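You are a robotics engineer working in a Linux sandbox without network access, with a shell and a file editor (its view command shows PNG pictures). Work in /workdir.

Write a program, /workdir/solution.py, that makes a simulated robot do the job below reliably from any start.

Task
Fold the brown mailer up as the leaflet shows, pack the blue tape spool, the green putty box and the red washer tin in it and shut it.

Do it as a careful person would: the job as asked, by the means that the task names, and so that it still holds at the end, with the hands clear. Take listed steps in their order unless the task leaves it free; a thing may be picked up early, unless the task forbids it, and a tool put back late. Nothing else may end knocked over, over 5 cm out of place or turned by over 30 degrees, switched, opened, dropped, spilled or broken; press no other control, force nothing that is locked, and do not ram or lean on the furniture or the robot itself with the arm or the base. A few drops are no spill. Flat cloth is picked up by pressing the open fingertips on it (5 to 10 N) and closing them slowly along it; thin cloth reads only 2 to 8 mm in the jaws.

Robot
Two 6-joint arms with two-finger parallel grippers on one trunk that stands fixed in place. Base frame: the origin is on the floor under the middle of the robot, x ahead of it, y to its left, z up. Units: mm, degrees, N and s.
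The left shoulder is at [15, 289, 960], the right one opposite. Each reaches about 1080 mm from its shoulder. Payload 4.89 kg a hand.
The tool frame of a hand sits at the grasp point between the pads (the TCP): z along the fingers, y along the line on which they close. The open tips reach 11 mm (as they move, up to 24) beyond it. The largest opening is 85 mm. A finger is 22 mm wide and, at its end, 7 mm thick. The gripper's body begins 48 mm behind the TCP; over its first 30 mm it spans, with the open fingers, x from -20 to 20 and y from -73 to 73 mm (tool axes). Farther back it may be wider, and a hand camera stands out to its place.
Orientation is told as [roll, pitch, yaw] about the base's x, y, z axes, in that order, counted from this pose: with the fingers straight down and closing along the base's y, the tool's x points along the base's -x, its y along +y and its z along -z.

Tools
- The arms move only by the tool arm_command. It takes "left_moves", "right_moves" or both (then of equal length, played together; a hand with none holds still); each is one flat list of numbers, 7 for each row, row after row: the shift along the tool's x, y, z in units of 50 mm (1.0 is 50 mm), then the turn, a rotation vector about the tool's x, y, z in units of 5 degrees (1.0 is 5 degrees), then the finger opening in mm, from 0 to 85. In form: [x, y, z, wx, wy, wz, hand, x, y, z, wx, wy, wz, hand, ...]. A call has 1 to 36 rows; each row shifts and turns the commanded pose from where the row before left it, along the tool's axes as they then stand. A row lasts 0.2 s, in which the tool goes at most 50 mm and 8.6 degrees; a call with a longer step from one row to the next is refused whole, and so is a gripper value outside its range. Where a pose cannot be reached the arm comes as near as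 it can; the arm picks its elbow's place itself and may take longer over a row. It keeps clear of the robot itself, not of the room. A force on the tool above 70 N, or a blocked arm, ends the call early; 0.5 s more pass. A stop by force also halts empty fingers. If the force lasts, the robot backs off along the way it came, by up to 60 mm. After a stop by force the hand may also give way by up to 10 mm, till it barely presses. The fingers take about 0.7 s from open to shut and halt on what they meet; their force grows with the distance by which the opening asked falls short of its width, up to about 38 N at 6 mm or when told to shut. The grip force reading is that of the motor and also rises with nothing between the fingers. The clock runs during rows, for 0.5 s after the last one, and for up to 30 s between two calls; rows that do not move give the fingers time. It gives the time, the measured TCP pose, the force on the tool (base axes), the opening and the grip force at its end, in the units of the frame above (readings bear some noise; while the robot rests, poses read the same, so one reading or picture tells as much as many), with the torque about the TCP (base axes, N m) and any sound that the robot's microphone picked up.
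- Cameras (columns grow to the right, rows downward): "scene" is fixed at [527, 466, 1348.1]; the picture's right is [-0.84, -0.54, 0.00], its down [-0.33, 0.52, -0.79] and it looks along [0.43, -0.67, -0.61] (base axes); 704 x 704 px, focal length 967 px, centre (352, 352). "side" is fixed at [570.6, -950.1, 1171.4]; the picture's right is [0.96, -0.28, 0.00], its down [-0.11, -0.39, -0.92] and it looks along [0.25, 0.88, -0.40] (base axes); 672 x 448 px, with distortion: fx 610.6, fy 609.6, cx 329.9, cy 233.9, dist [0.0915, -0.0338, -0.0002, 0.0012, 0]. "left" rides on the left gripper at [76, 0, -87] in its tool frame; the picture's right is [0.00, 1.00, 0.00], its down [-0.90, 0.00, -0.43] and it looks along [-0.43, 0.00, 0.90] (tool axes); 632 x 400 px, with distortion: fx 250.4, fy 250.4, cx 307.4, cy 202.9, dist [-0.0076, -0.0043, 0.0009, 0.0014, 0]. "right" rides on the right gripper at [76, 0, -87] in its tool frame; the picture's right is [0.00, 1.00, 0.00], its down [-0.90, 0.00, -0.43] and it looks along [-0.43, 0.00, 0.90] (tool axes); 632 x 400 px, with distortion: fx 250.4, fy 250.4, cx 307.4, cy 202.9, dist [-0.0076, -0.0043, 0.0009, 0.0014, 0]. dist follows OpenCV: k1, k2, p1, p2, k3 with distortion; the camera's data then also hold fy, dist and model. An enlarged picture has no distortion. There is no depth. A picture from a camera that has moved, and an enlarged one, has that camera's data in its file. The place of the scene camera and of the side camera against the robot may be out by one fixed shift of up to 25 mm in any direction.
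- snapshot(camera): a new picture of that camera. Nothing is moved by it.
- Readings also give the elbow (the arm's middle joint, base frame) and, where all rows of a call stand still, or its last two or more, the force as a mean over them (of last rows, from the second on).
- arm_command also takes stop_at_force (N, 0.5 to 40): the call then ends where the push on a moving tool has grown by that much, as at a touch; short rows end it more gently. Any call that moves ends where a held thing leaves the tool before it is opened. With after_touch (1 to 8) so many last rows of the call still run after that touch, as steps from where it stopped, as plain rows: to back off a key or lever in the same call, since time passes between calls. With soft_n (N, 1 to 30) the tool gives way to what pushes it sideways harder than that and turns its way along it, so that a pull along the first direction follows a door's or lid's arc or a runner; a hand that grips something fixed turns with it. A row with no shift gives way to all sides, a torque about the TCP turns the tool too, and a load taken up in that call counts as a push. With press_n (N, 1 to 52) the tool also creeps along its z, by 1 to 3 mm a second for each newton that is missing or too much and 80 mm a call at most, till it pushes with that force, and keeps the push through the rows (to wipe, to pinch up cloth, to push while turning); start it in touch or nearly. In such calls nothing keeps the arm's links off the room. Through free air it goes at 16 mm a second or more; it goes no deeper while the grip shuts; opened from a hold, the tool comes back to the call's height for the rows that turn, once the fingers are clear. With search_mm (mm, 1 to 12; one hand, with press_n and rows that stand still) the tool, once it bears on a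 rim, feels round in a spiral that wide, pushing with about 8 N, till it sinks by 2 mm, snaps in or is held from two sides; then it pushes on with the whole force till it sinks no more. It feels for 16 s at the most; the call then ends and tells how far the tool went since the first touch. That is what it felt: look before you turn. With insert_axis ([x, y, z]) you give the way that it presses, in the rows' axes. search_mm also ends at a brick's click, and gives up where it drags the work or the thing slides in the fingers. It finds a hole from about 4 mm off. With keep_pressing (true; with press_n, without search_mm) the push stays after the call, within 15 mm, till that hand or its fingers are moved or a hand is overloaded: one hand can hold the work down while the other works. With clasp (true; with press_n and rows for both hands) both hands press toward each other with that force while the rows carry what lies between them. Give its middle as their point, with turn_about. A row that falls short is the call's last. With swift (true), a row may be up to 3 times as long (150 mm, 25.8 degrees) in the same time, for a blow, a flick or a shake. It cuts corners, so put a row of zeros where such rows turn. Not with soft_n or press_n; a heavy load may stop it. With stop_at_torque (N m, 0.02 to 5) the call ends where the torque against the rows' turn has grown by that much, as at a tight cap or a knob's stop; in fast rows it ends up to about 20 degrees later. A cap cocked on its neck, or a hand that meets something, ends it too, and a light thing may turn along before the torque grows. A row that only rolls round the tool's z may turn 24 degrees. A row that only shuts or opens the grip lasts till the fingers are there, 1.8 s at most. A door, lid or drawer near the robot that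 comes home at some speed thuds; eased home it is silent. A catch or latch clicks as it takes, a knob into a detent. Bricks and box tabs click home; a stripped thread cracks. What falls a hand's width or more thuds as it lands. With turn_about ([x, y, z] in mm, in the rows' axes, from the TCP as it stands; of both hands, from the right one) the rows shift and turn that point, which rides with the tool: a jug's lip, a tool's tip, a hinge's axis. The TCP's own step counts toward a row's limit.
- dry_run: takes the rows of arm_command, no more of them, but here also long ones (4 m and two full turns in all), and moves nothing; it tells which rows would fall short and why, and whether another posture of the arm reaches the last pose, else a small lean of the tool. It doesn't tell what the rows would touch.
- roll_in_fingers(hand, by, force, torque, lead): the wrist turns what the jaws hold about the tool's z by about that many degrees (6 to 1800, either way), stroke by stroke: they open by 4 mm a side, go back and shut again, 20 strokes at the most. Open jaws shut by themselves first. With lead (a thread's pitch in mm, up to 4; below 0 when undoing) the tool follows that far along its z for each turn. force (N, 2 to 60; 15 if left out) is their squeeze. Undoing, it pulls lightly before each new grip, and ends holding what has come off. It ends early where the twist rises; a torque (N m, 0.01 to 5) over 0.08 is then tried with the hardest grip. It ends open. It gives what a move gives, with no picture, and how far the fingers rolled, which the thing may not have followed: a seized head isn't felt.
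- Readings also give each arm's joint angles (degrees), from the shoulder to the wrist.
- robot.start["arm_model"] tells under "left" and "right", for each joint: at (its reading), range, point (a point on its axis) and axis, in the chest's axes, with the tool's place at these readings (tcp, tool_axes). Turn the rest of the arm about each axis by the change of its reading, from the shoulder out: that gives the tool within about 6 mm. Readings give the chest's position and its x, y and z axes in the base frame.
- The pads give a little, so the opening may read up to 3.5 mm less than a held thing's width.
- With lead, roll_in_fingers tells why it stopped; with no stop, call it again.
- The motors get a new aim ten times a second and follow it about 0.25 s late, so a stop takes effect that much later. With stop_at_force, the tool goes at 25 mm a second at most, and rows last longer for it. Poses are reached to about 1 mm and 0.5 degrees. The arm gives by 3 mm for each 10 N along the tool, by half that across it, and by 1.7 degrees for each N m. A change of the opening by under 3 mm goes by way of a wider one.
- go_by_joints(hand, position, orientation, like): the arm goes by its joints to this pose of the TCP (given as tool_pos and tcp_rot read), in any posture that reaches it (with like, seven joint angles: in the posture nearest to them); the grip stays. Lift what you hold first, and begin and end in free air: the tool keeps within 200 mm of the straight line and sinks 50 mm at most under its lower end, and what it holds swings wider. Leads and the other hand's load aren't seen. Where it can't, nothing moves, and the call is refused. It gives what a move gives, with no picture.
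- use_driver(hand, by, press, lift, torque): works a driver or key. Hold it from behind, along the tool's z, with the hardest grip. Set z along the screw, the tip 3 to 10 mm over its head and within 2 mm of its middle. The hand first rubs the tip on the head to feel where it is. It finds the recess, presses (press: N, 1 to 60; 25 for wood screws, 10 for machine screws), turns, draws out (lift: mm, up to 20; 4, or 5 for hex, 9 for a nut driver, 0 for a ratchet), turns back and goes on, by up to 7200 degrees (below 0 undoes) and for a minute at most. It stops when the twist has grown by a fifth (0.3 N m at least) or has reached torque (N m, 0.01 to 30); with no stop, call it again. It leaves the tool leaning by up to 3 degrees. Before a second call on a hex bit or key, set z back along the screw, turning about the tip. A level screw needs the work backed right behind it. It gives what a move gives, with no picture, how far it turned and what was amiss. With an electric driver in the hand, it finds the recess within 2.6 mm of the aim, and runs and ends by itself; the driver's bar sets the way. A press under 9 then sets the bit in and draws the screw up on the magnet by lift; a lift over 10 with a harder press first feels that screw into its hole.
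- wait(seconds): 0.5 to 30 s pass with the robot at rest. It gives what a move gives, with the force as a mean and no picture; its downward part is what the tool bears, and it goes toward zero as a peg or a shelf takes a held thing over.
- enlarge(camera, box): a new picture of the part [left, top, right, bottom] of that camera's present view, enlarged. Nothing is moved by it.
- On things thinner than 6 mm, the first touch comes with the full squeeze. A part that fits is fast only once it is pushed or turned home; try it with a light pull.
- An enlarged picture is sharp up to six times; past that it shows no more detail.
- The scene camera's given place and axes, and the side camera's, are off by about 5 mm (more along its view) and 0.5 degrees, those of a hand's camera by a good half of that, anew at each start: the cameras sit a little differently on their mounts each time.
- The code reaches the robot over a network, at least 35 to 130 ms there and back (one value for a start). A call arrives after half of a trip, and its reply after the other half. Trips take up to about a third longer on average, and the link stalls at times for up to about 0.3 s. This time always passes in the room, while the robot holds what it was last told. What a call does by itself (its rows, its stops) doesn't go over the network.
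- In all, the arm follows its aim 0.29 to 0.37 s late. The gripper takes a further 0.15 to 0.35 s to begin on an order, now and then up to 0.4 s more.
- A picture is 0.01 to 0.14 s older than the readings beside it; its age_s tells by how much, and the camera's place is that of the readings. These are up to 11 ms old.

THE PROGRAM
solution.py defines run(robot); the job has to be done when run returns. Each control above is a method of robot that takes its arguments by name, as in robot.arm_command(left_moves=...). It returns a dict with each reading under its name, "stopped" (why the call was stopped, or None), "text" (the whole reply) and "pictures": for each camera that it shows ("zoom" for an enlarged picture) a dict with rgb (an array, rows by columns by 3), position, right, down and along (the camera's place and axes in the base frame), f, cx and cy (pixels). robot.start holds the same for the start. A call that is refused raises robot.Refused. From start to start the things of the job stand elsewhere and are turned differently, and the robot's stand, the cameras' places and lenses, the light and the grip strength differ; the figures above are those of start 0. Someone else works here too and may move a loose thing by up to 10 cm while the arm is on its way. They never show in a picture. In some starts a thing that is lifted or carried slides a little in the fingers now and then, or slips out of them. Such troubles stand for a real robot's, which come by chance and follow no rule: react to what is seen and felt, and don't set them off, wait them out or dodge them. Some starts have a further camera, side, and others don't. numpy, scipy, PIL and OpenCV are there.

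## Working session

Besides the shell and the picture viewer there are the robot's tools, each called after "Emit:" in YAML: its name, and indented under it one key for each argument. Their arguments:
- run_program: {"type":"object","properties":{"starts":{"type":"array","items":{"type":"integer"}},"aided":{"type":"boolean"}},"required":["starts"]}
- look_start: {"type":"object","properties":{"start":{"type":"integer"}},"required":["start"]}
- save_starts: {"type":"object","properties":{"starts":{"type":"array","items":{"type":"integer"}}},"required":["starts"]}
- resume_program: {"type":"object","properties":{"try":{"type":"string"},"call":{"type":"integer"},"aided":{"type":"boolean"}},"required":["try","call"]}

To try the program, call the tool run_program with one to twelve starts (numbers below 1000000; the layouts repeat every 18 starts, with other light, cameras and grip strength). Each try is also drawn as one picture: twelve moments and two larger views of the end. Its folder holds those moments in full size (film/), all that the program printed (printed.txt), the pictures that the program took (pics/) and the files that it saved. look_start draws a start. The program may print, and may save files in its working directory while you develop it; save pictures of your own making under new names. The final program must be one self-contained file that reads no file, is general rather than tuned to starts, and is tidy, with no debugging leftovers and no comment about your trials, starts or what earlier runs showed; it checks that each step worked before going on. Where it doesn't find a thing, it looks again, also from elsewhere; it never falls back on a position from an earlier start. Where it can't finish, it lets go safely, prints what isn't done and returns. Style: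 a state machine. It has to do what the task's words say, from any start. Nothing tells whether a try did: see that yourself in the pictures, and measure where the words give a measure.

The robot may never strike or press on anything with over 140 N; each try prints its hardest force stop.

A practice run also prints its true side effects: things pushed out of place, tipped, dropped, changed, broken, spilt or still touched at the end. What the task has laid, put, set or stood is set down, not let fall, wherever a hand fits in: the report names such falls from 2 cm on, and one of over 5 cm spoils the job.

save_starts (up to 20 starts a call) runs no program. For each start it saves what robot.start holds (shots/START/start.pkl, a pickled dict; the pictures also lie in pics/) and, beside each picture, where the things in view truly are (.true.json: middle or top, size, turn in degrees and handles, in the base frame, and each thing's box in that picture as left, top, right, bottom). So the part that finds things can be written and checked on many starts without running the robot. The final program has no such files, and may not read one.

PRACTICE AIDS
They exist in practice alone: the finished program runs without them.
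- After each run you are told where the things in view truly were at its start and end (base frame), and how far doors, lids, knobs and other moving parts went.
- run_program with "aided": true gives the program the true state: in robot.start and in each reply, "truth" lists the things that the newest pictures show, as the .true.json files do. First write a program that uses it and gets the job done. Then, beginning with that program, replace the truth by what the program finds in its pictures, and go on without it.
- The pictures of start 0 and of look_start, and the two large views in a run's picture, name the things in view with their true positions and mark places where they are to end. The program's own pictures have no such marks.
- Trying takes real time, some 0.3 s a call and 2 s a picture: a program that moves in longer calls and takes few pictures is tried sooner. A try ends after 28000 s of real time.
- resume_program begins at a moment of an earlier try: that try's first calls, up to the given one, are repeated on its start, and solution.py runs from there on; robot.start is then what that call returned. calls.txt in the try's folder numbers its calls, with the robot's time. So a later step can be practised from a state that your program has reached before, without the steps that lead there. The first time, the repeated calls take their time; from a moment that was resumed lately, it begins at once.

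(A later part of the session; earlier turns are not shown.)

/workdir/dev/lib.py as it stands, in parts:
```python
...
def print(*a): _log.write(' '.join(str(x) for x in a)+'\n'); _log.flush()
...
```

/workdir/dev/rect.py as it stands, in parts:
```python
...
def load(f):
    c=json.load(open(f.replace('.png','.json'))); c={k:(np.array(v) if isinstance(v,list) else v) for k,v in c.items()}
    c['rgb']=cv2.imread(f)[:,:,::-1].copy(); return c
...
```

```bash
cd /workdir; cat src/4_poses.py; cat src/3_arms.py
```

```text
# ---------------------------------------------------------------- hand poses in the mailer's frame

CAMERA = vec(76, 0, -87)
LID_HINGE = vec(56, 0, 58.8)
LID_LENGTH = 105
OVERHANG = 29
UPRIGHT = 89.5
LEAN = 18
HAND_BALLS = [((0, -50, -80), 28), ((0, 50, -80), 28), ((82, 0, -100), 24), ((0, 0, -120), 56), ((0, 0, -240), 75)]
BOX_BLOCKS = [(vec(-60, -97, 0), vec(60, 97, 62)), (vec(50, -133, 60), vec(68, 133, 218))]


def looking(eye, yaw=0, pitch=10):
    R = turn(Z, yaw) @ turn(Y, pitch) @ DOWN
    return Pose(eye - R @ CAMERA, R, 85)


def lookout(side):
    return looking(vec(-70, side * 215, 340))


def aside(side):
    return lookout(side).shift(y=side * 80)


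def rolled(side, roll):
    """Fingers down, the wrist leaning out to its own side."""
    return turn(X, -side * roll) @ DOWN


def leaning(lean, yaw=0):
    """Fingers down, the wrist leaning back toward the robot."""
    return turn(Z, yaw) @ turn(Y, -lean) @ DOWN


def front_hold(side, angle, radius=50, offset=45, lean=25):
    """Pinches the front wall from its free edge, at a radius from its crease."""
    flat = Pose(vec(-54 - radius, side * offset, 1.5), axes(vec(cos(lean), -side * sin(lean), 0), side * Y), 0)
    return hinged(vec(-54, 0, 1.5), Y, angle) * flat


def floor_hold(radius=9):
    """Pinches the front wall so deep that the left fingertips reach the floor panel."""
    return front_hold(LEFT, 0, radius, 35, 0)


def way_to_floor_hold():
    """Takes the front wall between wide jaws while the wrist is still high, where the trunk leaves it room."""
    return [Pose(vec(x, 35, z), turn(Y, pitch) @ floor_hold().R, 85) for x, z, pitch in (
        (-125, 150, 90), (-112, 55, 48), (-106, 1.5, 42), (-73, 1.5, 36), (-72, 1.5, 0))]


def tipped(share):
    """Raises the blank's far right corner while its near left corner stays on the table."""
    pivot = vec(-OVERHANG, 217, 0)
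    return hinged(pivot, X, -12 * share) * hinged(pivot, Y, -8 * share)


def back_push(angle):
    """The right fingertips behind the back wall and lid when these stand at an angle."""
    def at(*values):
        return np.interp(angle, [0, 45, 90, 130, 155, 180], values)

    heading = at(0, 5, 35, 45, 45, 45)
    R = turn(Y, -np.clip(angle, 0, 90)) @ axes(vec(-sin(heading), cos(heading), at(0, 0.15, 0.15, 0.05, 0, 0)), Z)
    behind = vec(54 + at(140, 125, 85, 50, 44, 44), -at(80, 80, 80, 50, 30, 30), 1.5 - at(13, 13, 13, 13, 9, 6.5))
    return tips_at(hinged(vec(54, 0, 1.5), -Y, angle).point(behind), R)


def tab_push(side, end, crease, roll, angle):
    """Fingertips behind an ear or a wing that turns about an upright crease; end is -1 at the front."""
    gap = np.interp(angle, [0, 60, 90, 120, 150], [13, 14, 9, 13, 13])
    return tips_at(crease + turn(Z, side * end * angle) @ vec(end * gap, side * 35, 0), rolled(side, roll))


def wall_tip(side, y, z, roll, opening=0):
    """The tip of the inner finger at a point of the box's middle cross-section."""
    R = rolled(side, roll)
    return tips_at(vec(0, side * y, z) + side * opening / 2 * R[:, 1], R, opening)


def outer_push(side, angle):
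    radius = np.interp(angle, [45, 90], [105, 95])
    return wall_tip(side, 93.4 + radius * cos(angle) + 9 * sin(angle), 1.5 + radius * sin(angle) - 9 * cos(angle),
                    np.interp(angle, [15, 90], [50, 30]))


def inner_push(side, angle):
    y = 92 - 38 * sin(angle) + 9 * cos(angle)
    z = 59.5 + 38 * cos(angle) + np.interp(angle, [0, 70], [0, 4])
    return wall_tip(side, y, z, np.interp(angle, [60, 120], [30, 15]), 46)


def inner_squeeze(side):
    """Closes the inner wall against the outer one, rising a little so that its tabs clear the floor."""
    return [wall_tip(side, *values) for values in (
        (58, 32, 8, 40), (62, 20, 0, 36), (66, 9, 0, 32), (70, 10, 0, 28), (74, 13, 0, 24),
        (78, 15, 0, 20), (82, 16, 0, 15), (85, 16, 0, 11), (87, 16, 0, 6))]


def inner_seat(side):
    """Bears down on the pinched wall and opens on the way, which draws the tabs into their slots."""
    return [wall_tip(side, y, z, 0, opening) for y, z, opening in (
        (87, 12, 6), (87, 9, 6), (87, 9, 6), (87, 9, 6), (85, 8, 10), (83, 7, 14), (81, 7, 18), (81, 7, 18))]


def wall_catch(side):
    """Takes a rolled wall between wide jaws again and raises it, however far it has sprung open."""
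    return [wall_tip(side, *values) for values in (
        (150, 150, 50, 85), (115, 84, 50, 85), (75, 98, 50, 85), (42, 104, 50, 85), (35, 72, 25, 68))]


def wall_hold(side):
    return tips_at(vec(0, side * 90, 25), DOWN)


def corner_hold(side):
    """Pinches a finished side wall from the front, out of the lid's way."""
    return tips_at(vec(-17, side * 90, 44), leaning(40))


def grip_at(foot, size, yaw, spare):
    """Open jaws round a thing that stands on the point foot, the fingertips clear of the ground."""
    tips = foot + turn(Z, yaw) @ vec(2, 0, size[2] - 9)
    return tips_at(tips, leaning(LEAN, yaw), size[1]).jaws(size[1] + spare)


def pad_corner_at(point, lean, yaw):
    """Shut fingers whose lowest corner is just beyond a point."""
    R = leaning(lean, yaw)
    return tips_at(point + turn(Z, yaw) @ (3 * X) - 11 * R[:, 0], R)


def flap_hold(side, angle, offset=15, lean=25):
    crease = LID_HINGE + LID_LENGTH * Z
    upright = Pose(crease + vec(0, side * offset, 36), axes(vec(0, -side * sin(lean), -cos(lean)), side * Y), 0)
    return hinged(crease, -Y, angle) * upright


def on_lid(lid, distance):
    """A point on the lid's outer face, at a distance from the flap's crease."""
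    return hinged(LID_HINGE, -Y, lid).point(LID_HINGE + vec(1.5, -20, LID_LENGTH - distance))


def lid_push(lid, distance, tilt, opening):
    """The right hand with its far finger on the lid and its near finger out over the flap."""
    across = vec(cos(tilt), 0, sin(tilt))
    return tips_at(on_lid(lid, distance) - across * opening / 2, axes(vec(sin(tilt), 0, -cos(tilt)), -Y), opening)


def lid_and_flap(lid, flap, opening):
    """The right hand astride the flap's crease, one fingertip on the lid and one on the flap."""
    crease = LID_HINGE + LID_LENGTH * vec(-sin(lid), -20 / LID_LENGTH, cos(lid))
    on_flap = crease + turn(Y, -lid - flap) @ vec(1.5, 0, 35)
    distance = brentq(lambda d: np.linalg.norm(on_lid(lid, d) - on_flap) - opening, 5, 90)
    span = on_lid(lid, distance) - on_flap
    return lid_push(lid, distance, np.degrees(np.arctan2(span[2], span[0])), opening)


# ---------------------------------------------------------------- the arms

def between(a, b, share):
    twist = Rotation.from_matrix(a.R.T @ b.R).as_rotvec(degrees=True)
    return Pose(a.p + share * (b.p - a.p), a.R @ turn(twist, share), a.w + share * (b.w - a.w))


def row(a, b):
    twist = Rotation.from_matrix(a.R.T @ b.R).as_rotvec(degrees=True)
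    return [*(a.R.T @ (b.p - a.p) / 50), *(twist / 5), np.clip(b.w, 0, 85)]


def row_arguments(chains):
    return {HAND[side] + "_moves": [float(x) for a, b in zip(chain, chain[1:]) for x in row(a, b)]
            for side, chain in chains.items()}


class Arms:
    """Leads the hands through poses given in the base frame."""

    def __init__(self, robot):
        self.robot = robot
        self.reply = robot.start
        self.clicks = 0
        self.aim = {side: self.measured(side) for side in HAND}

    def reading(self, side, name):
        return np.array(self.reply[f"{HAND[side]}_{name}"], float)

    def width(self, side):
        return float(self.reading(side, "width"))

    def measured(self, side):
        R = Rotation.from_euler("xyz", self.reading(side, "tcp_rot"), degrees=True).as_matrix() @ DOWN
        return Pose(self.reading(side, "tool_pos"), R, self.width(side))

    def settle(self, side):
        """Counts further moves from where the free hand really is."""
        self.aim[side] = self.aim[side]._replace(p=self.measured(side).p)

    def note(self, reply):
        self.reply = reply
        self.clicks += sum(line.count("click") for line in reply["text"].splitlines() if "heard" in line)

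    def wait(self, seconds):
        self.note(self.robot.wait(seconds=seconds))

    def reaches(self, side, poses):
        return "short by" not in self.robot.dry_run(**row_arguments({side: [self.aim[side], *poses]}))["text"]

    def steps(self, ways, step):
        """Cuts the ways of one or both hands into rows that keep time with each other."""
        now = {side: self.aim[side] for side in ways}
        rows = []
        for i in range(max(map(len, ways.values()))):
            goal = {side: way[min(i, len(way) - 1)] for side, way in ways.items()}
            legs = [np.array(row(now[side], goal[side])) for side in ways]
            distance = max(np.linalg.norm(leg[:3]) for leg in legs) * 50
            angle = max(np.linalg.norm(leg[3:6]) for leg in legs) * 5
            count = int(max(distance / step, angle / 8)) + 1
            rows += [{side: between(now[side], goal[side], (k + 1) / count) for side in ways} for k in range(count)]
            now = goal
        return rows

    def move(self, ways, step=40, touch=None, exact=True):
        """Runs the ways {side: poses}. With touch (N) it ends at a contact and tells whether there was one."""
        rows = self.steps(ways, step)
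        options = {"stop_at_force": touch} if touch else {}
        while rows:
            chains = {side: [self.aim[side]] + [poses[side] for poses in rows[:36]] for side in ways}
            self.note(self.robot.arm_command(**row_arguments(chains), **options))
            why = self.reply["stopped"]
            if why:
                number = re.search(r"row (\d+)", why)
                last = min(int(number.group(1)) if number else 36, len(rows), 36)
                for side, chain in chains.items():
                    self.stopped_in(side, chain[last - 1], chain[last], "row's line" in why)
                if "left the tool" in why:
                    rows = self.steps({side: [poses[side] for poses in rows[last - 1:]] for side in ways}, 49)
                    continue
                if touch and "force" in why:
                    return True
                raise Trouble(f"an arm was stopped: {why}")
            self.aim.update({side: chain[-1] for side, chain in chains.items()})
            if "short by" in self.reply["text"]:
                for side in ways:
                    if np.linalg.norm(row(self.aim[side], self.measured(side))[:6]) > 0.25:
                        self.aim[side] = self.measured(side).jaws(self.aim[side].w)
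                if exact:
                    raise Trouble("a pose is out of reach")
            rows = rows[36:]
        return False

    def stopped_in(self, side, start, end, on_line):
        here = self.measured(side).jaws(end.w)
        way = end.p - start.p
        if on_line and np.linalg.norm(way) > 1e-6:
            here = end._replace(p=start.p + way * (way @ (here.p - start.p)) / (way @ way))
        self.aim[side] = here
```

```bash
cd /workdir; cat dev/mont.py; ls runs/067_start410/pics/*.png | tail -32; sed -n 285,330p runs/067_start410/calls.txt
```

```text
import sys
from PIL import Image, ImageDraw
def mont(fs,cols,w,out='/workdir/m.png'):
    ims=[Image.open(f).convert('RGB') for f in fs]
    h=max(int(w*i.size[1]/i.size[0]) for i in ims)
    M=Image.new('RGB',(cols*w,h*((len(ims)+cols-1)//cols)))
    for k,(f,i) in enumerate(zip(fs,ims)):
        j=i.resize((w,int(w*i.size[1]/i.size[0])),Image.LANCZOS)
        ImageDraw.Draw(j).text((3,3),f.split('/')[-1],fill=(255,255,0))
        M.paste(j,((k%cols)*w,(k//cols)*h))
    M.save(out)
if __name__=='__main__': mont(sys.argv[3:],int(sys.argv[1]),int(sys.argv[2]))
runs/067_start410/pics/311_left.png
runs/067_start410/pics/312_right.png
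runs/067_start410/pics/314_right.png
runs/067_start410/pics/323_left.png
runs/067_start410/pics/324_right.png
runs/067_start410/pics/326_right.png
runs/067_start410/pics/329_left.png
runs/067_start410/pics/330_right.png
runs/067_start410/pics/333_left.png
runs/067_start410/pics/339_left.png
runs/067_start410/pics/340_right.png
runs/067_start410/pics/350_right.png
runs/067_start410/pics/359_left.png
runs/067_start410/pics/365_left.png
runs/067_start410/pics/376_left.png
runs/067_start410/pics/377_right.png
runs/067_start410/pics/379_right.png
runs/067_start410/pics/382_left.png
runs/067_start410/pics/383_right.png
runs/067_start410/pics/391_left.png
runs/067_start410/pics/392_right.png
runs/067_start410/pics/394_right.png
runs/067_start410/pics/397_left.png
runs/067_start410/pics/398_right.png
runs/067_start410/pics/405_left.png
runs/067_start410/pics/406_right.png
runs/067_start410/pics/408_right.png
runs/067_start410/pics/411_left.png
runs/067_start410/pics/412_right.png
runs/067_start410/pics/420_left.png
runs/067_start410/pics/421_right.png
runs/067_start410/pics/423_right.png
285 541.9 s arm_command
286 542.0 s snapshot
287 542.2 s snapshot
288 542.5 s dry_run
289 544.7 s arm_command
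290 544.8 s snapshot
291 546.3 s arm_command
292 548.7 s arm_command
293 551.4 s arm_command
294 554.4 s arm_command
295 555.8 s arm_command
296 555.9 s snapshot
297 556.0 s snapshot
298 556.4 s dry_run
299 556.5 s dry_run
300 556.6 s dry_run
301 556.7 s dry_run
302 556.9 s dry_run
303 557.0 s dry_run
304 557.1 s dry_run
305 557.2 s dry_run
306 561.0 s arm_command
307 561.1 s snapshot
308 562.6 s arm_command
309 564.9 s arm_command
310 567.5 s arm_command
311 572.1 s arm_command
312 573.7 s arm_command
313 577.2 s arm_command
314 579.0 s arm_command
315 579.1 s snapshot
316 581.6 s arm_command
317 582.5 s arm_command
318 583.6 s arm_command
319 584.7 s arm_command
320 586.1 s arm_command
321 586.2 s snapshot
322 587.8 s arm_command
323 589.5 s arm_command
324 592.0 s arm_command
325 593.0 s arm_command
326 595.6 s arm_command
327 599.3 s arm_command
328 601.3 s arm_command
329 603.5 s arm_command
330 606.4 s arm_command
```

View /workdir/runs/067_start410/film.png

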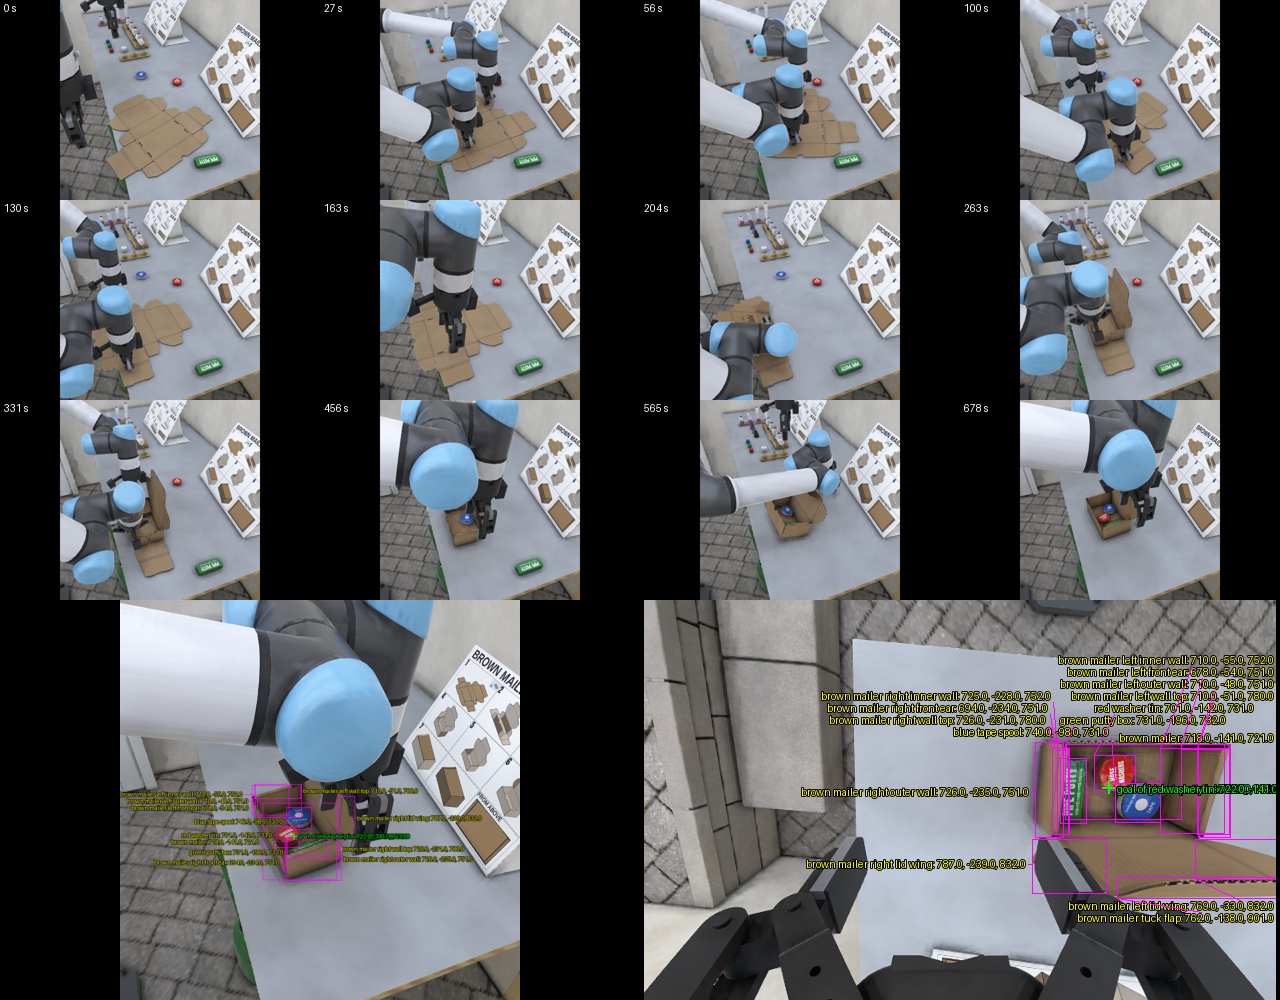

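```bash
cd /workdir; R=runs/067_start410; python3 dev/mont.py 4 400 $R/film/10_565s.png $R/pics/{323_left,326_right,329_left,330_right,333_left,339_left,340_right,350_right,359_left,365_left,376_left,377_right,382_left,391_left,392_right}.png
```

```text
(no output)
```

View /workdir/m.png

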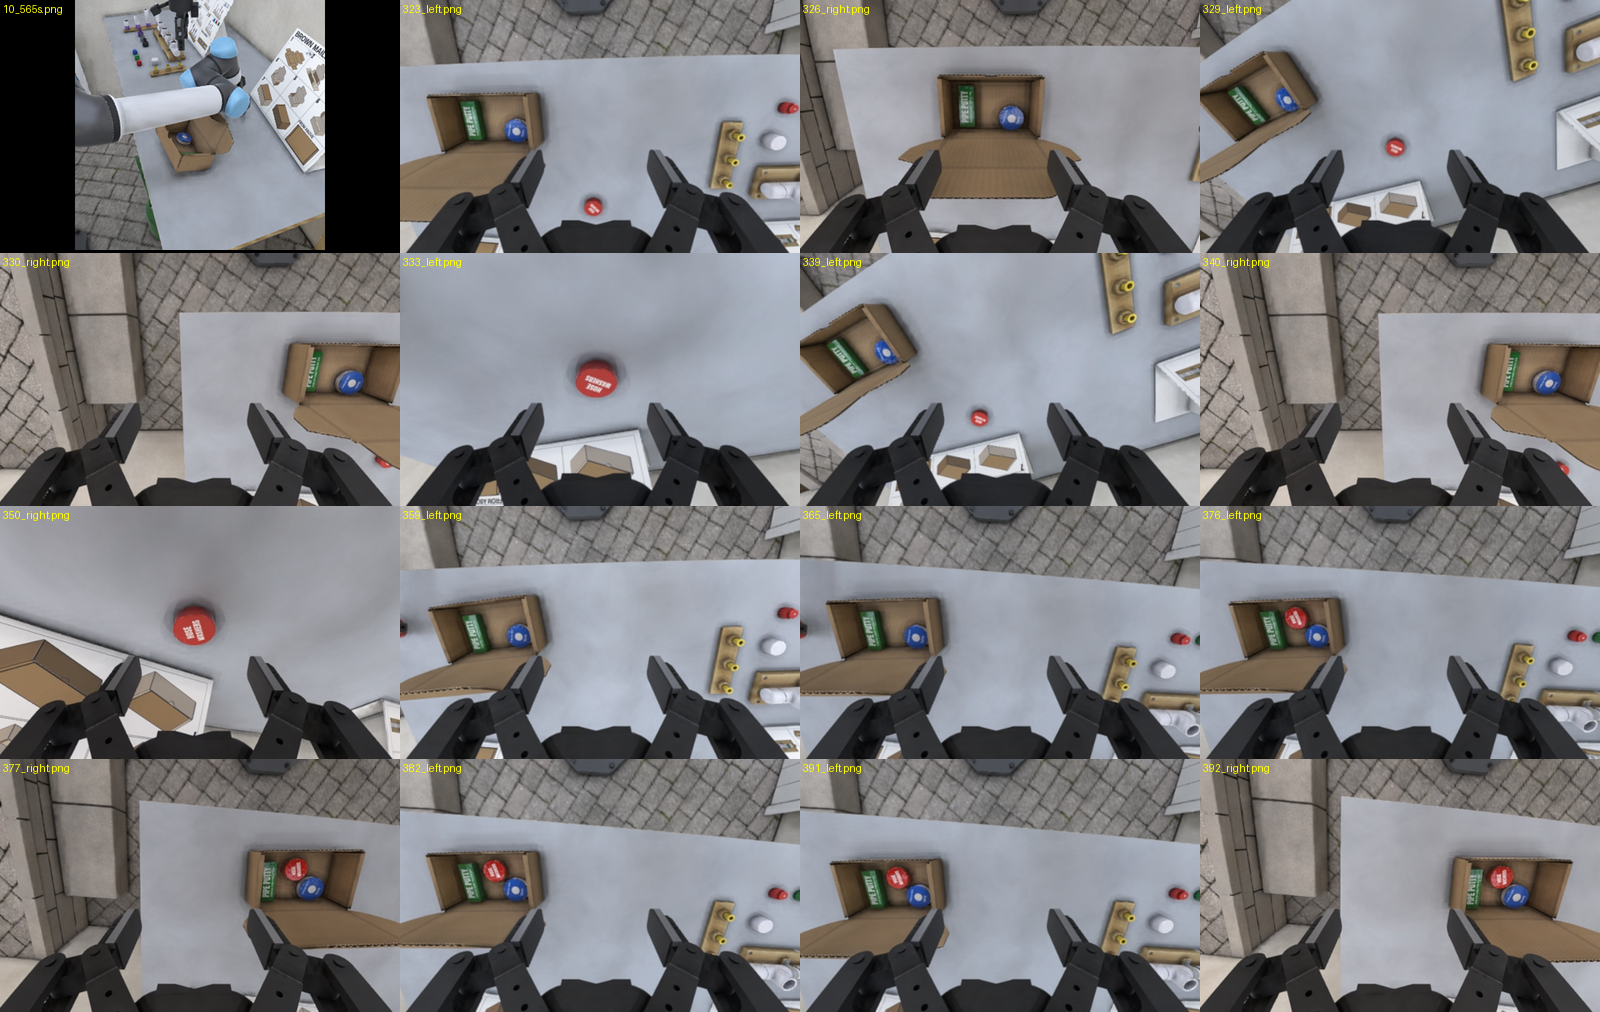

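```bash
cd /workdir; ls dev; cat runs/067_start410/pics/350_right.json; echo; grep -ln "arm_model" dev/*.py; cat src/1_geometry.py
```

```text
build.py
e1.py
e10.py
e11.py
e12.py
e13.py
e14.py
e15.py
e16.py
e17.py
e18.py
e19.py
e2.py
e20.py
e21.py
e22.py
e23.py
e24.py
e3.py
e4.py
e5.py
e6.py
e7.py
e8.py
e9.py
ed.py
ends.py
final_061.py
final_066.py
final_067.py
harness.py
l.sh
last.sh
lib.py
mk.sh
model.py
mont.py
press.sh
rect.py
s.sh
sq.sh
t1.py
t10.py
t11.py
t12.py
t13.py
t14.py
t15.py
t16.py
t17.py
t18.py
t2.py
t20.py
t21.py
t22.py
t23.py
t24.py
t25.py
t26.py
t27.py
t28.py
t3.py
t30.py
t4.py
t5.py
t6.py
t7.py
t8.py
t9.py
vis.py
x1.py
x2.py
x3.py
x_ear.py
x_f.py
x_slip.py
x_slot.py
x_sq.py
x_tabs.py
{"position": [857.3, -69.3, 857.8], "right": [-0.4036, 0.9149, 0.0072], "down": [0.6634, 0.2873, 0.691], "along": [0.6301, 0.2836, -0.7228], "f": 250.4, "cx": 307.4, "cy": 202.9, "fy": 250.4, "dist": [-0.0076, -0.0043, 0.0009, 0.0014, 0], "model": "radial", "age_s": 0.043}
dev/model.py
"""Fold the brown mailer, pack the spool, the putty and the tin in it, and shut it.

Units are mm, degrees and N. The mailer's own frame lies on the table under the middle of
its floor: x runs toward the lid, y to the left, z up. A side is +1 (left) or -1 (right).
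"""
import re
from collections import Counter, namedtuple

import cv2
import numpy as np
from scipy.ndimage import map_coordinates
from scipy.optimize import brentq, least_squares
from scipy.spatial.transform import Rotation

LEFT, RIGHT = 1, -1
HAND = {LEFT: "left", RIGHT: "right"}


class Trouble(Exception):
    """A step did not go as it should."""


# ---------------------------------------------------------------- geometry

X, Y, Z = np.eye(3)
DOWN = np.diag([-1.0, 1.0, -1.0])


def vec(*values):
    return np.array(values, float)


def unit(v):
    return v / np.linalg.norm(v)


def cos(angle):
    return np.cos(np.radians(angle))


def sin(angle):
    return np.sin(np.radians(angle))


def wrap(angle, period=360):
    return (angle + period / 2) % period - period / 2


def bearing(v):
    return np.degrees(np.arctan2(v[1], v[0]))


def turn(axis, angle):
    return cv2.Rodrigues(np.radians(angle) * axis)[0]


def axes(z, x):
    """Tool axes with the fingers along z and the camera as near toward x as can be."""
    z = unit(z)
    x = unit(x - z * (x @ z))
    return np.c_[x, np.cross(z, x), z]


def sweep(start, end, step=7.5):
    return np.linspace(start, end, int(abs(end - start) / step) + 2)


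class Pose(namedtuple("Pose", "p R w")):
    """Place and axes of a tool, and the opening of its jaws."""

    def back(self, distance):
        return self._replace(p=self.p - distance * self.R[:, 2])

    def shift(self, x=0, y=0, z=0):
        return self._replace(p=self.p + vec(x, y, z))

    def jaws(self, opening):
        return self._replace(w=opening)


class Frame(namedtuple("Frame", "p R")):
    """A rigid motion; frame * frame and frame * pose compose."""

    def __mul__(self, other):
        return other._replace(p=self.point(other.p), R=self.R @ other.R)

    def point(self, points):
        return points @ self.R.T + self.p

    def local(self, points):
        return (points - self.p) @ self.R


def hinged(pivot, axis, angle):
    R = turn(axis, angle)
    return Frame(pivot - R @ pivot, R)


def tip_length(opening):
    """How far the fingertips stand beyond the tool's origin."""
    return 24.2 - 60 * (1 - np.sqrt(1 - ((opening / 2 - 5) / 60) ** 2))


def tips_at(point, R, opening=0):
    return Pose(point - tip_length(opening) * R[:, 2], R, opening)


# ---------------------------------------------------------------- the mailer's shape

THICKNESS = 3
Panel = namedtuple("Panel", "parent pivot axis corners")


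def strip(x0, x1, y0, y1):
    return [(x0, y0), (x1, y0), (x1, y1), (x0, y1)]


def make_panels():
    """The blank's panels as they lie flat; side panels are keyed (name, side)."""
    flap = [(216.3, 77.5), (250, 77.5), (262, 72), (268, 60)]
    ear = [(57.5, 90), (109.5, 90), (108.5, 116), (94, 140), (60, 140), (57.5, 137)]
    wing = [(114, 82.4), (115, 92), (125, 108), (140, 122), (158, 131), (194, 131), (210, 82.4)]
    inner = [(-51.3, 158.3), (51.3, 158.3), (48, 214), (37, 217), (-37, 217), (-48, 214)]
    panels = {
        "floor": Panel(None, None, None, strip(-54, 54, -93.4, 93.4)),
        "front": Panel("floor", -54 * X, Y, strip(-111.5, -54, -90, 90)),
        "back": Panel("floor", 54 * X, -Y, strip(54, 111.3, -90, 90)),
        "lid": Panel("back", 111.3 * X, -Y, strip(111.3, 216.3, -82.4, 82.4)),
        "flap": Panel("lid", 216.3 * X, -Y, flap + [(x, -y) for x, y in flap[::-1]]),
    }
    for side in HAND:
        for name, parent, crease, corners in (
                ("front ear", "front", 90, [(-x, y) for x, y in ear]),
                ("back ear", "back", 90, ear),
                ("outer", "floor", 93.4, strip(-55, 55, 93.4, 151.4)),
                ("rim", ("outer", side), 151.4, strip(-51.3, 51.3, 151.4, 158.3)),
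                ("inner", ("rim", side), 158.3, inner),
                ("wing", "lid", 82.4, wing)):
            panels[name, side] = Panel(parent, side * crease * Y, side * X,
                                       [(x, side * y) for x, y in corners])
    return panels


def outline_samples(corners, spacing=6):
    """Points along a panel's outline on both of its faces, and the outline's direction."""
    points, directions = [], []
    for a, b in zip(corners, corners[1:] + corners[:1]):
        a, b = vec(*a, 0), vec(*b, 0)
        for share in np.linspace(0, 1, int(np.linalg.norm(b - a) / spacing) + 2)[:-1]:
            points.append(a + share * (b - a))
            directions.append(unit(b - a))
    return np.array([np.array(points) + face * THICKNESS / 2 * Z for face in (-1, 1)]), np.array(directions)


PANELS = make_panels()
SAMPLES = {name: outline_samples(panel.corners) for name, panel in PANELS.items()}
PANEL_ENDS = np.cumsum([len(directions) for _, directions in SAMPLES.values()])[:-1]


def mailer_frame(model):
    return Frame(vec(model["x"], model["y"], model["table"]), turn(Z, model["yaw"]))


def mailer_outline(model):
    """All outline points (face, point, xyz) and their directions, folded as the model says."""
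    frames = {"floor": mailer_frame(model) * Frame(THICKNESS / 2 * Z, np.eye(3))}
    for name, panel in PANELS.items():
        if panel.parent:
            frames[name] = frames[panel.parent] * hinged(panel.pivot, panel.axis, model[name])
    points = [frames[name].point(SAMPLES[name][0]) for name in PANELS]
    directions = [SAMPLES[name][1] @ frames[name].R.T for name in PANELS]
    return np.concatenate(points, axis=1), np.concatenate(directions)


def flat_model(table):
    """What is known of the scene: the mailer's place, its fold angles, the cameras' mounting errors."""
    model = {"x": 0.0, "y": 0.0, "yaw": 0.0, "table": table}
    model.update({name: 0.0 for name in PANELS})
    model.update({("mount", side, i): 0.0 for side in HAND for i in range(6)})
    return model
```

View /workdir/runs/067_start410/film/10_565s.png

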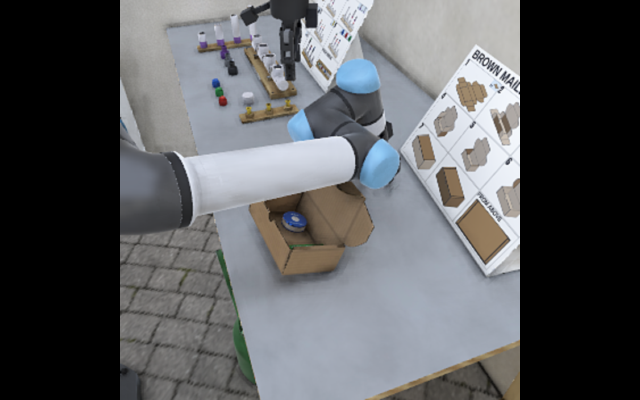

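```bash
cd /workdir; cat dev/model.py | head -60; ls shots | head -30; python3 - <<'E'
import pickle,glob,numpy as np
for f in sorted(glob.glob('shots/*/start.pkl'))[:3]:
    s=pickle.load(open(f,'rb'))
    print(f,s['chest position'],s['chest axes'])
    for h in ('left','right'):
        print(h,s['arm_model'][h]); print(s[h+'_joint angles'], s[h+'_elbow'], s[h+'_tool_pos'])
    break
for f in sorted(glob.glob('shots/*/start.pkl')):
    s=pickle.load(open(f,'rb'))
    print(f,s['chest position'],s['chest axes'][0])
E
```

```text
"""offline model: arms, hands, card"""
import pickle, numpy as np, cv2
from scipy.spatial.transform import Rotation as Rot
np.set_printoptions(precision=1, suppress=True, linewidth=200)
R0 = np.diag([-1.0, 1.0, -1.0])
def V(*a): return np.array(a, float)
def unit(v): v=np.asarray(v,float); return v/np.linalg.norm(v)
def axr(a,d):
    t=np.radians(d); K=np.array([[0,-a[2],a[1]],[a[2],0,-a[0]],[-a[1],a[0],0]]); return np.eye(3)+np.sin(t)*K+(1-np.cos(t))*K@K
def rx(a): return axr((1,0,0),a)
def ry(a): return axr((0,1,0),a)
def rz(a): return axr((0,0,1),a)
def rpy2R(r): return rz(r[2])@ry(r[1])@rx(r[0])@R0
def R2rpy(R): return Rot.from_matrix(R @ R0).as_euler('xyz', degrees=True)
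ST=pickle.load(open('/workdir/shots/0/start.pkl','rb'))
class Arm:
    def __init__(s,h):
        m=ST['arm_model'][h]; I=[0,1,3,4,5,6]; s.h=h
        s.q0=np.array(m['at'])[I]; s.rng=np.array(m['range'])[I]; s.P=np.array(m['point'])[I]+V(0,0,960); s.A=np.array([unit(m['axis'][i]) for i in I])
        s.p=np.array(m['tcp'])+V(0,0,960); s.R=np.array(m['tool_axes']).T
    def fk(s,q):
        R=np.eye(3); t=np.zeros(3); P=[];A=[]
        for i in range(6):
            P.append(R@s.P[i]+t); A.append(R@s.A[i])
            Q=axr(s.A[i],q[i]-s.q0[i]); t=t+R@(s.P[i]-Q@s.P[i]); R=R@Q
        return R@s.p+t,R@s.R,np.array(P),np.array(A)
    def ik(s,p,R,q=None):
        q=(s.q0 if q is None else q).copy()
        for it in range(100):
            pc,Rc,P,A=s.fk(q); e=np.r_[p-pc,200*Rot.from_matrix(R@Rc.T).as_rotvec()]
            if np.linalg.norm(e)<0.05: break
            J=np.vstack([np.cross(A,pc-P).T,200*A.T]); dq=np.degrees(np.linalg.solve(J.T@J+25*np.eye(6),J.T@e))
            dq*=min(1,12/np.abs(dq).max()); q=np.clip(q+dq,s.rng[:,0],s.rng[:,1])
        return q,np.linalg.norm(e)
    def caps(s,q):
        p,R,P,A=s.fk(q); z=R[:,2]
        w3=p-242*z; a2=A[1]*np.sign(A[1]@(P[1]-P[0]))
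        d5=unit(w3-P[4]); a4=unit(P[4]-P[3])
        sh=P[1]; el_f=P[2]; el=el_f+a2*((sh-el_f)@a2)
        return [(sh,el,55),(el+a2*10,el_f-a2*0,58),(el_f,P[3],42),(P[3]-a4*20,P[3]+a4*60,41),(P[4]-d5*20,P[4]+d5*45,41),(P[3],P[4],40),(w3-z*20,p-135*z,41)]
ARM={h:Arm(h) for h in ('left','right')}
def tip(w): return 24.2-57*(1-np.sqrt(1-((w/2-5)/57)**2))
def prism(poly,hx,x0=0): return np.array([(x0+sx*hx,y,z) for y,z in poly for sx in (-1,1)],float)
def link(a,b,r): 
    return [tuple(np.array(c)+r*V(np.cos(t),np.sin(t))) for c in (a,b) for t in np.arange(8)*np.pi/4]
def hand_parts(w):
    t=tip(w); y=w/2; out={}
    k=np.interp(w,[0,40,85],[0,1,2]); dr=V(np.interp(w,[0,40,85],[57,62,64]),np.interp(w,[0,40,85],[-65,-75,-90]))
    for s,n in ((1,'+'),(-1,'-')):
        m=lambda P:[(s*a,b) for a,b in P]
        out['pad'+n]=prism(m([(y,t),(y+7,t),(y+7,t-38),(y,t-38)]),11)
        out['fol'+n]=prism(m([(y+6,t-7),(y+11,t-7),(y+13,t-11),(y+13,t-40),(y+6,t-40)]),8)
        out['elb'+n]=prism(m(link((y+7,t-43.5),(y+25,t-51),6)),13.5)
        out['cpl'+n]=prism(m(link((y+25,t-51),dr,6)),13.5)
        out['spr'+n]=prism(m(link((y+7,t-43.5),(13,-79),6)),18)
        out['drv'+n]=prism(m(link((31,-86),dr,7)),6)
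    out['palm']=prism([(-22,-49),(22,-49),(43,-85),(37,-101),(-37,-101),(-43,-85)],15)
    out['body']=np.array([(38*np.cos(a),38*np.sin(a),z) for a in np.arange(12)*np.pi/6 for z in (-100,-175)])
    out['box']=prism([(-20,-84),(20,-84),(20,-123),(-20,-123)],12,-42)
    out['cam']=np.array([(x,yy,z) for x,z in ((65,-94),(86,-84),(99,-108),(78,-118)) for yy in (-13,13)],float)
0
1
10
11
12
13
14
15
16
17
2
3
4
5
6
7
8
9
shots/0/start.pkl [-0.0, -0.2, 960.2] [[1.0, 0.0, 0.0], [0.0, 1.0, 0.0], [0.0, 0.0, 1.0]]
left {'at': [18.86, 15.19, 0.0, 101.05, 116.24, 89.99, 18.86], 'range': [[-170.0, 170.0], [-95.0, 112.0], [0.0, 0.0], [2.0, 164.0], [-66.0, 273.0], [-170.0, 170.0], [-175.0, 175.0]], 'point': [[60.0, 420.0, 0.0], [15.4, 289.4, 0.0], [15.4, 289.4, 0.0], [163.1, 377.4, 410.2], [495.9, 263.7, 236.9], [454.8, 143.5, 236.9], [549.4, 111.2, 136.9]], 'axis': [[0.0, 0.0, -1.0], [0.3233, 0.9463, 0.0], [0.0, 0.0, 0.0], [0.3233, 0.9463, 0.0], [-0.3233, -0.9463, 0.0], [0.9463, -0.3233, 0.0001], [-0.0001, 0.0001, 1.0]], 'slides': [False, False, False, False, False, False, False], 'tcp': [549.4, 111.2, -5.2], 'tool_axes': [[-1.0, 0.0, -0.0001], [0.0, 1.0, -0.0001], [0.0001, -0.0001, -1.0]]}
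[18.9, 15.2, 0.0, 101.0, 116.2, 90.0, 18.9] [165.0, 378.3, 1368.9] [549.4, 111.1, 954.8]
right {'at': [-13.08, 8.81, 0.0, 107.74, 116.55, 90.0, -13.08], 'range': [[-170.0, 170.0], [-95.0, 112.0], [0.0, 0.0], [2.0, 164.0], [-66.0, 273.0], [-170.0, 170.0], [-175.0, 175.0]], 'point': [[60.0, -420.0, 0.0], [91.2, -285.6, 0.0], [91.2, -285.6, 0.0], [125.0, -427.9, 420.0], [466.5, -507.3, 244.8], [495.3, -383.5, 244.8], [592.7, -406.2, 144.8]], 'axis': [[0.0, 0.0, 1.0], [0.2263, 0.9741, 0.0], [0.0, 0.0, 0.0], [0.2263, 0.9741, 0.0], [-0.2263, -0.9741, 0.0], [-0.9741, 0.2263, 0.0], [0.0, 0.0, -1.0]], 'slides': [False, False, False, False, False, False, False], 'tcp': [592.7, -406.2, 2.7], 'tool_axes': [[-1.0, 0.0, 0.0], [0.0, 1.0, 0.0], [0.0, 0.0, -1.0]]}
[-13.1, 8.8, 0.0, 107.7, 116.5, 90.0, -13.1] [125.0, -428.5, 1380.4] [592.6, -406.2, 963.0]
shots/0/start.pkl [-0.0, -0.2, 960.2] [1.0, 0.0, 0.0]
shots/1/start.pkl [-0.1, -0.2, 960.2] [1.0, 0.0, 0.0]
shots/10/start.pkl [0.0, 0.1, 959.9] [1.0, 0.0, 0.0]
shots/11/start.pkl [0.1, 0.0, 959.8] [1.0, -0.0004, 0.0]
shots/12/start.pkl [0.1, 0.0, 960.1] [1.0, 0.0, 0.0]
shots/13/start.pkl [0.0, -0.0, 960.1] [1.0, -0.0004, 0.0]
shots/14/start.pkl [-0.0, -0.0, 960.0] [1.0, -0.0004, 0.0]
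shots/15/start.pkl [-0.1, -0.0, 959.9] [1.0, -0.0004, 0.0]
shots/16/start.pkl [-0.1, 0.0, 960.0] [1.0, -0.0004, 0.0]
shots/17/start.pkl [0.0, -0.1, 959.8] [1.0, -0.0004, 0.0]
shots/2/start.pkl [-0.0, -0.1, 959.9] [1.0, 0.0, 0.0]
shots/3/start.pkl [0.0, 0.2, 960.1] [1.0, 0.0, 0.0]
shots/4/start.pkl [-0.1, 0.0, 960.1] [1.0, -0.0004, 0.0]
shots/5/start.pkl [0.0, -0.0, 960.0] [1.0, -0.0004, 0.0]
shots/6/start.pkl [-0.1, 0.1, 959.9] [1.0, 0.0, 0.0]
shots/7/start.pkl [-0.0, -0.1, 959.9] [1.0, -0.0004, 0.0]
shots/8/start.pkl [-0.0, 0.0, 959.9] [1.0, 0.0, 0.0]
shots/9/start.pkl [-0.0, 0.1, 960.2] [1.0, 0.0, 0.0]
```

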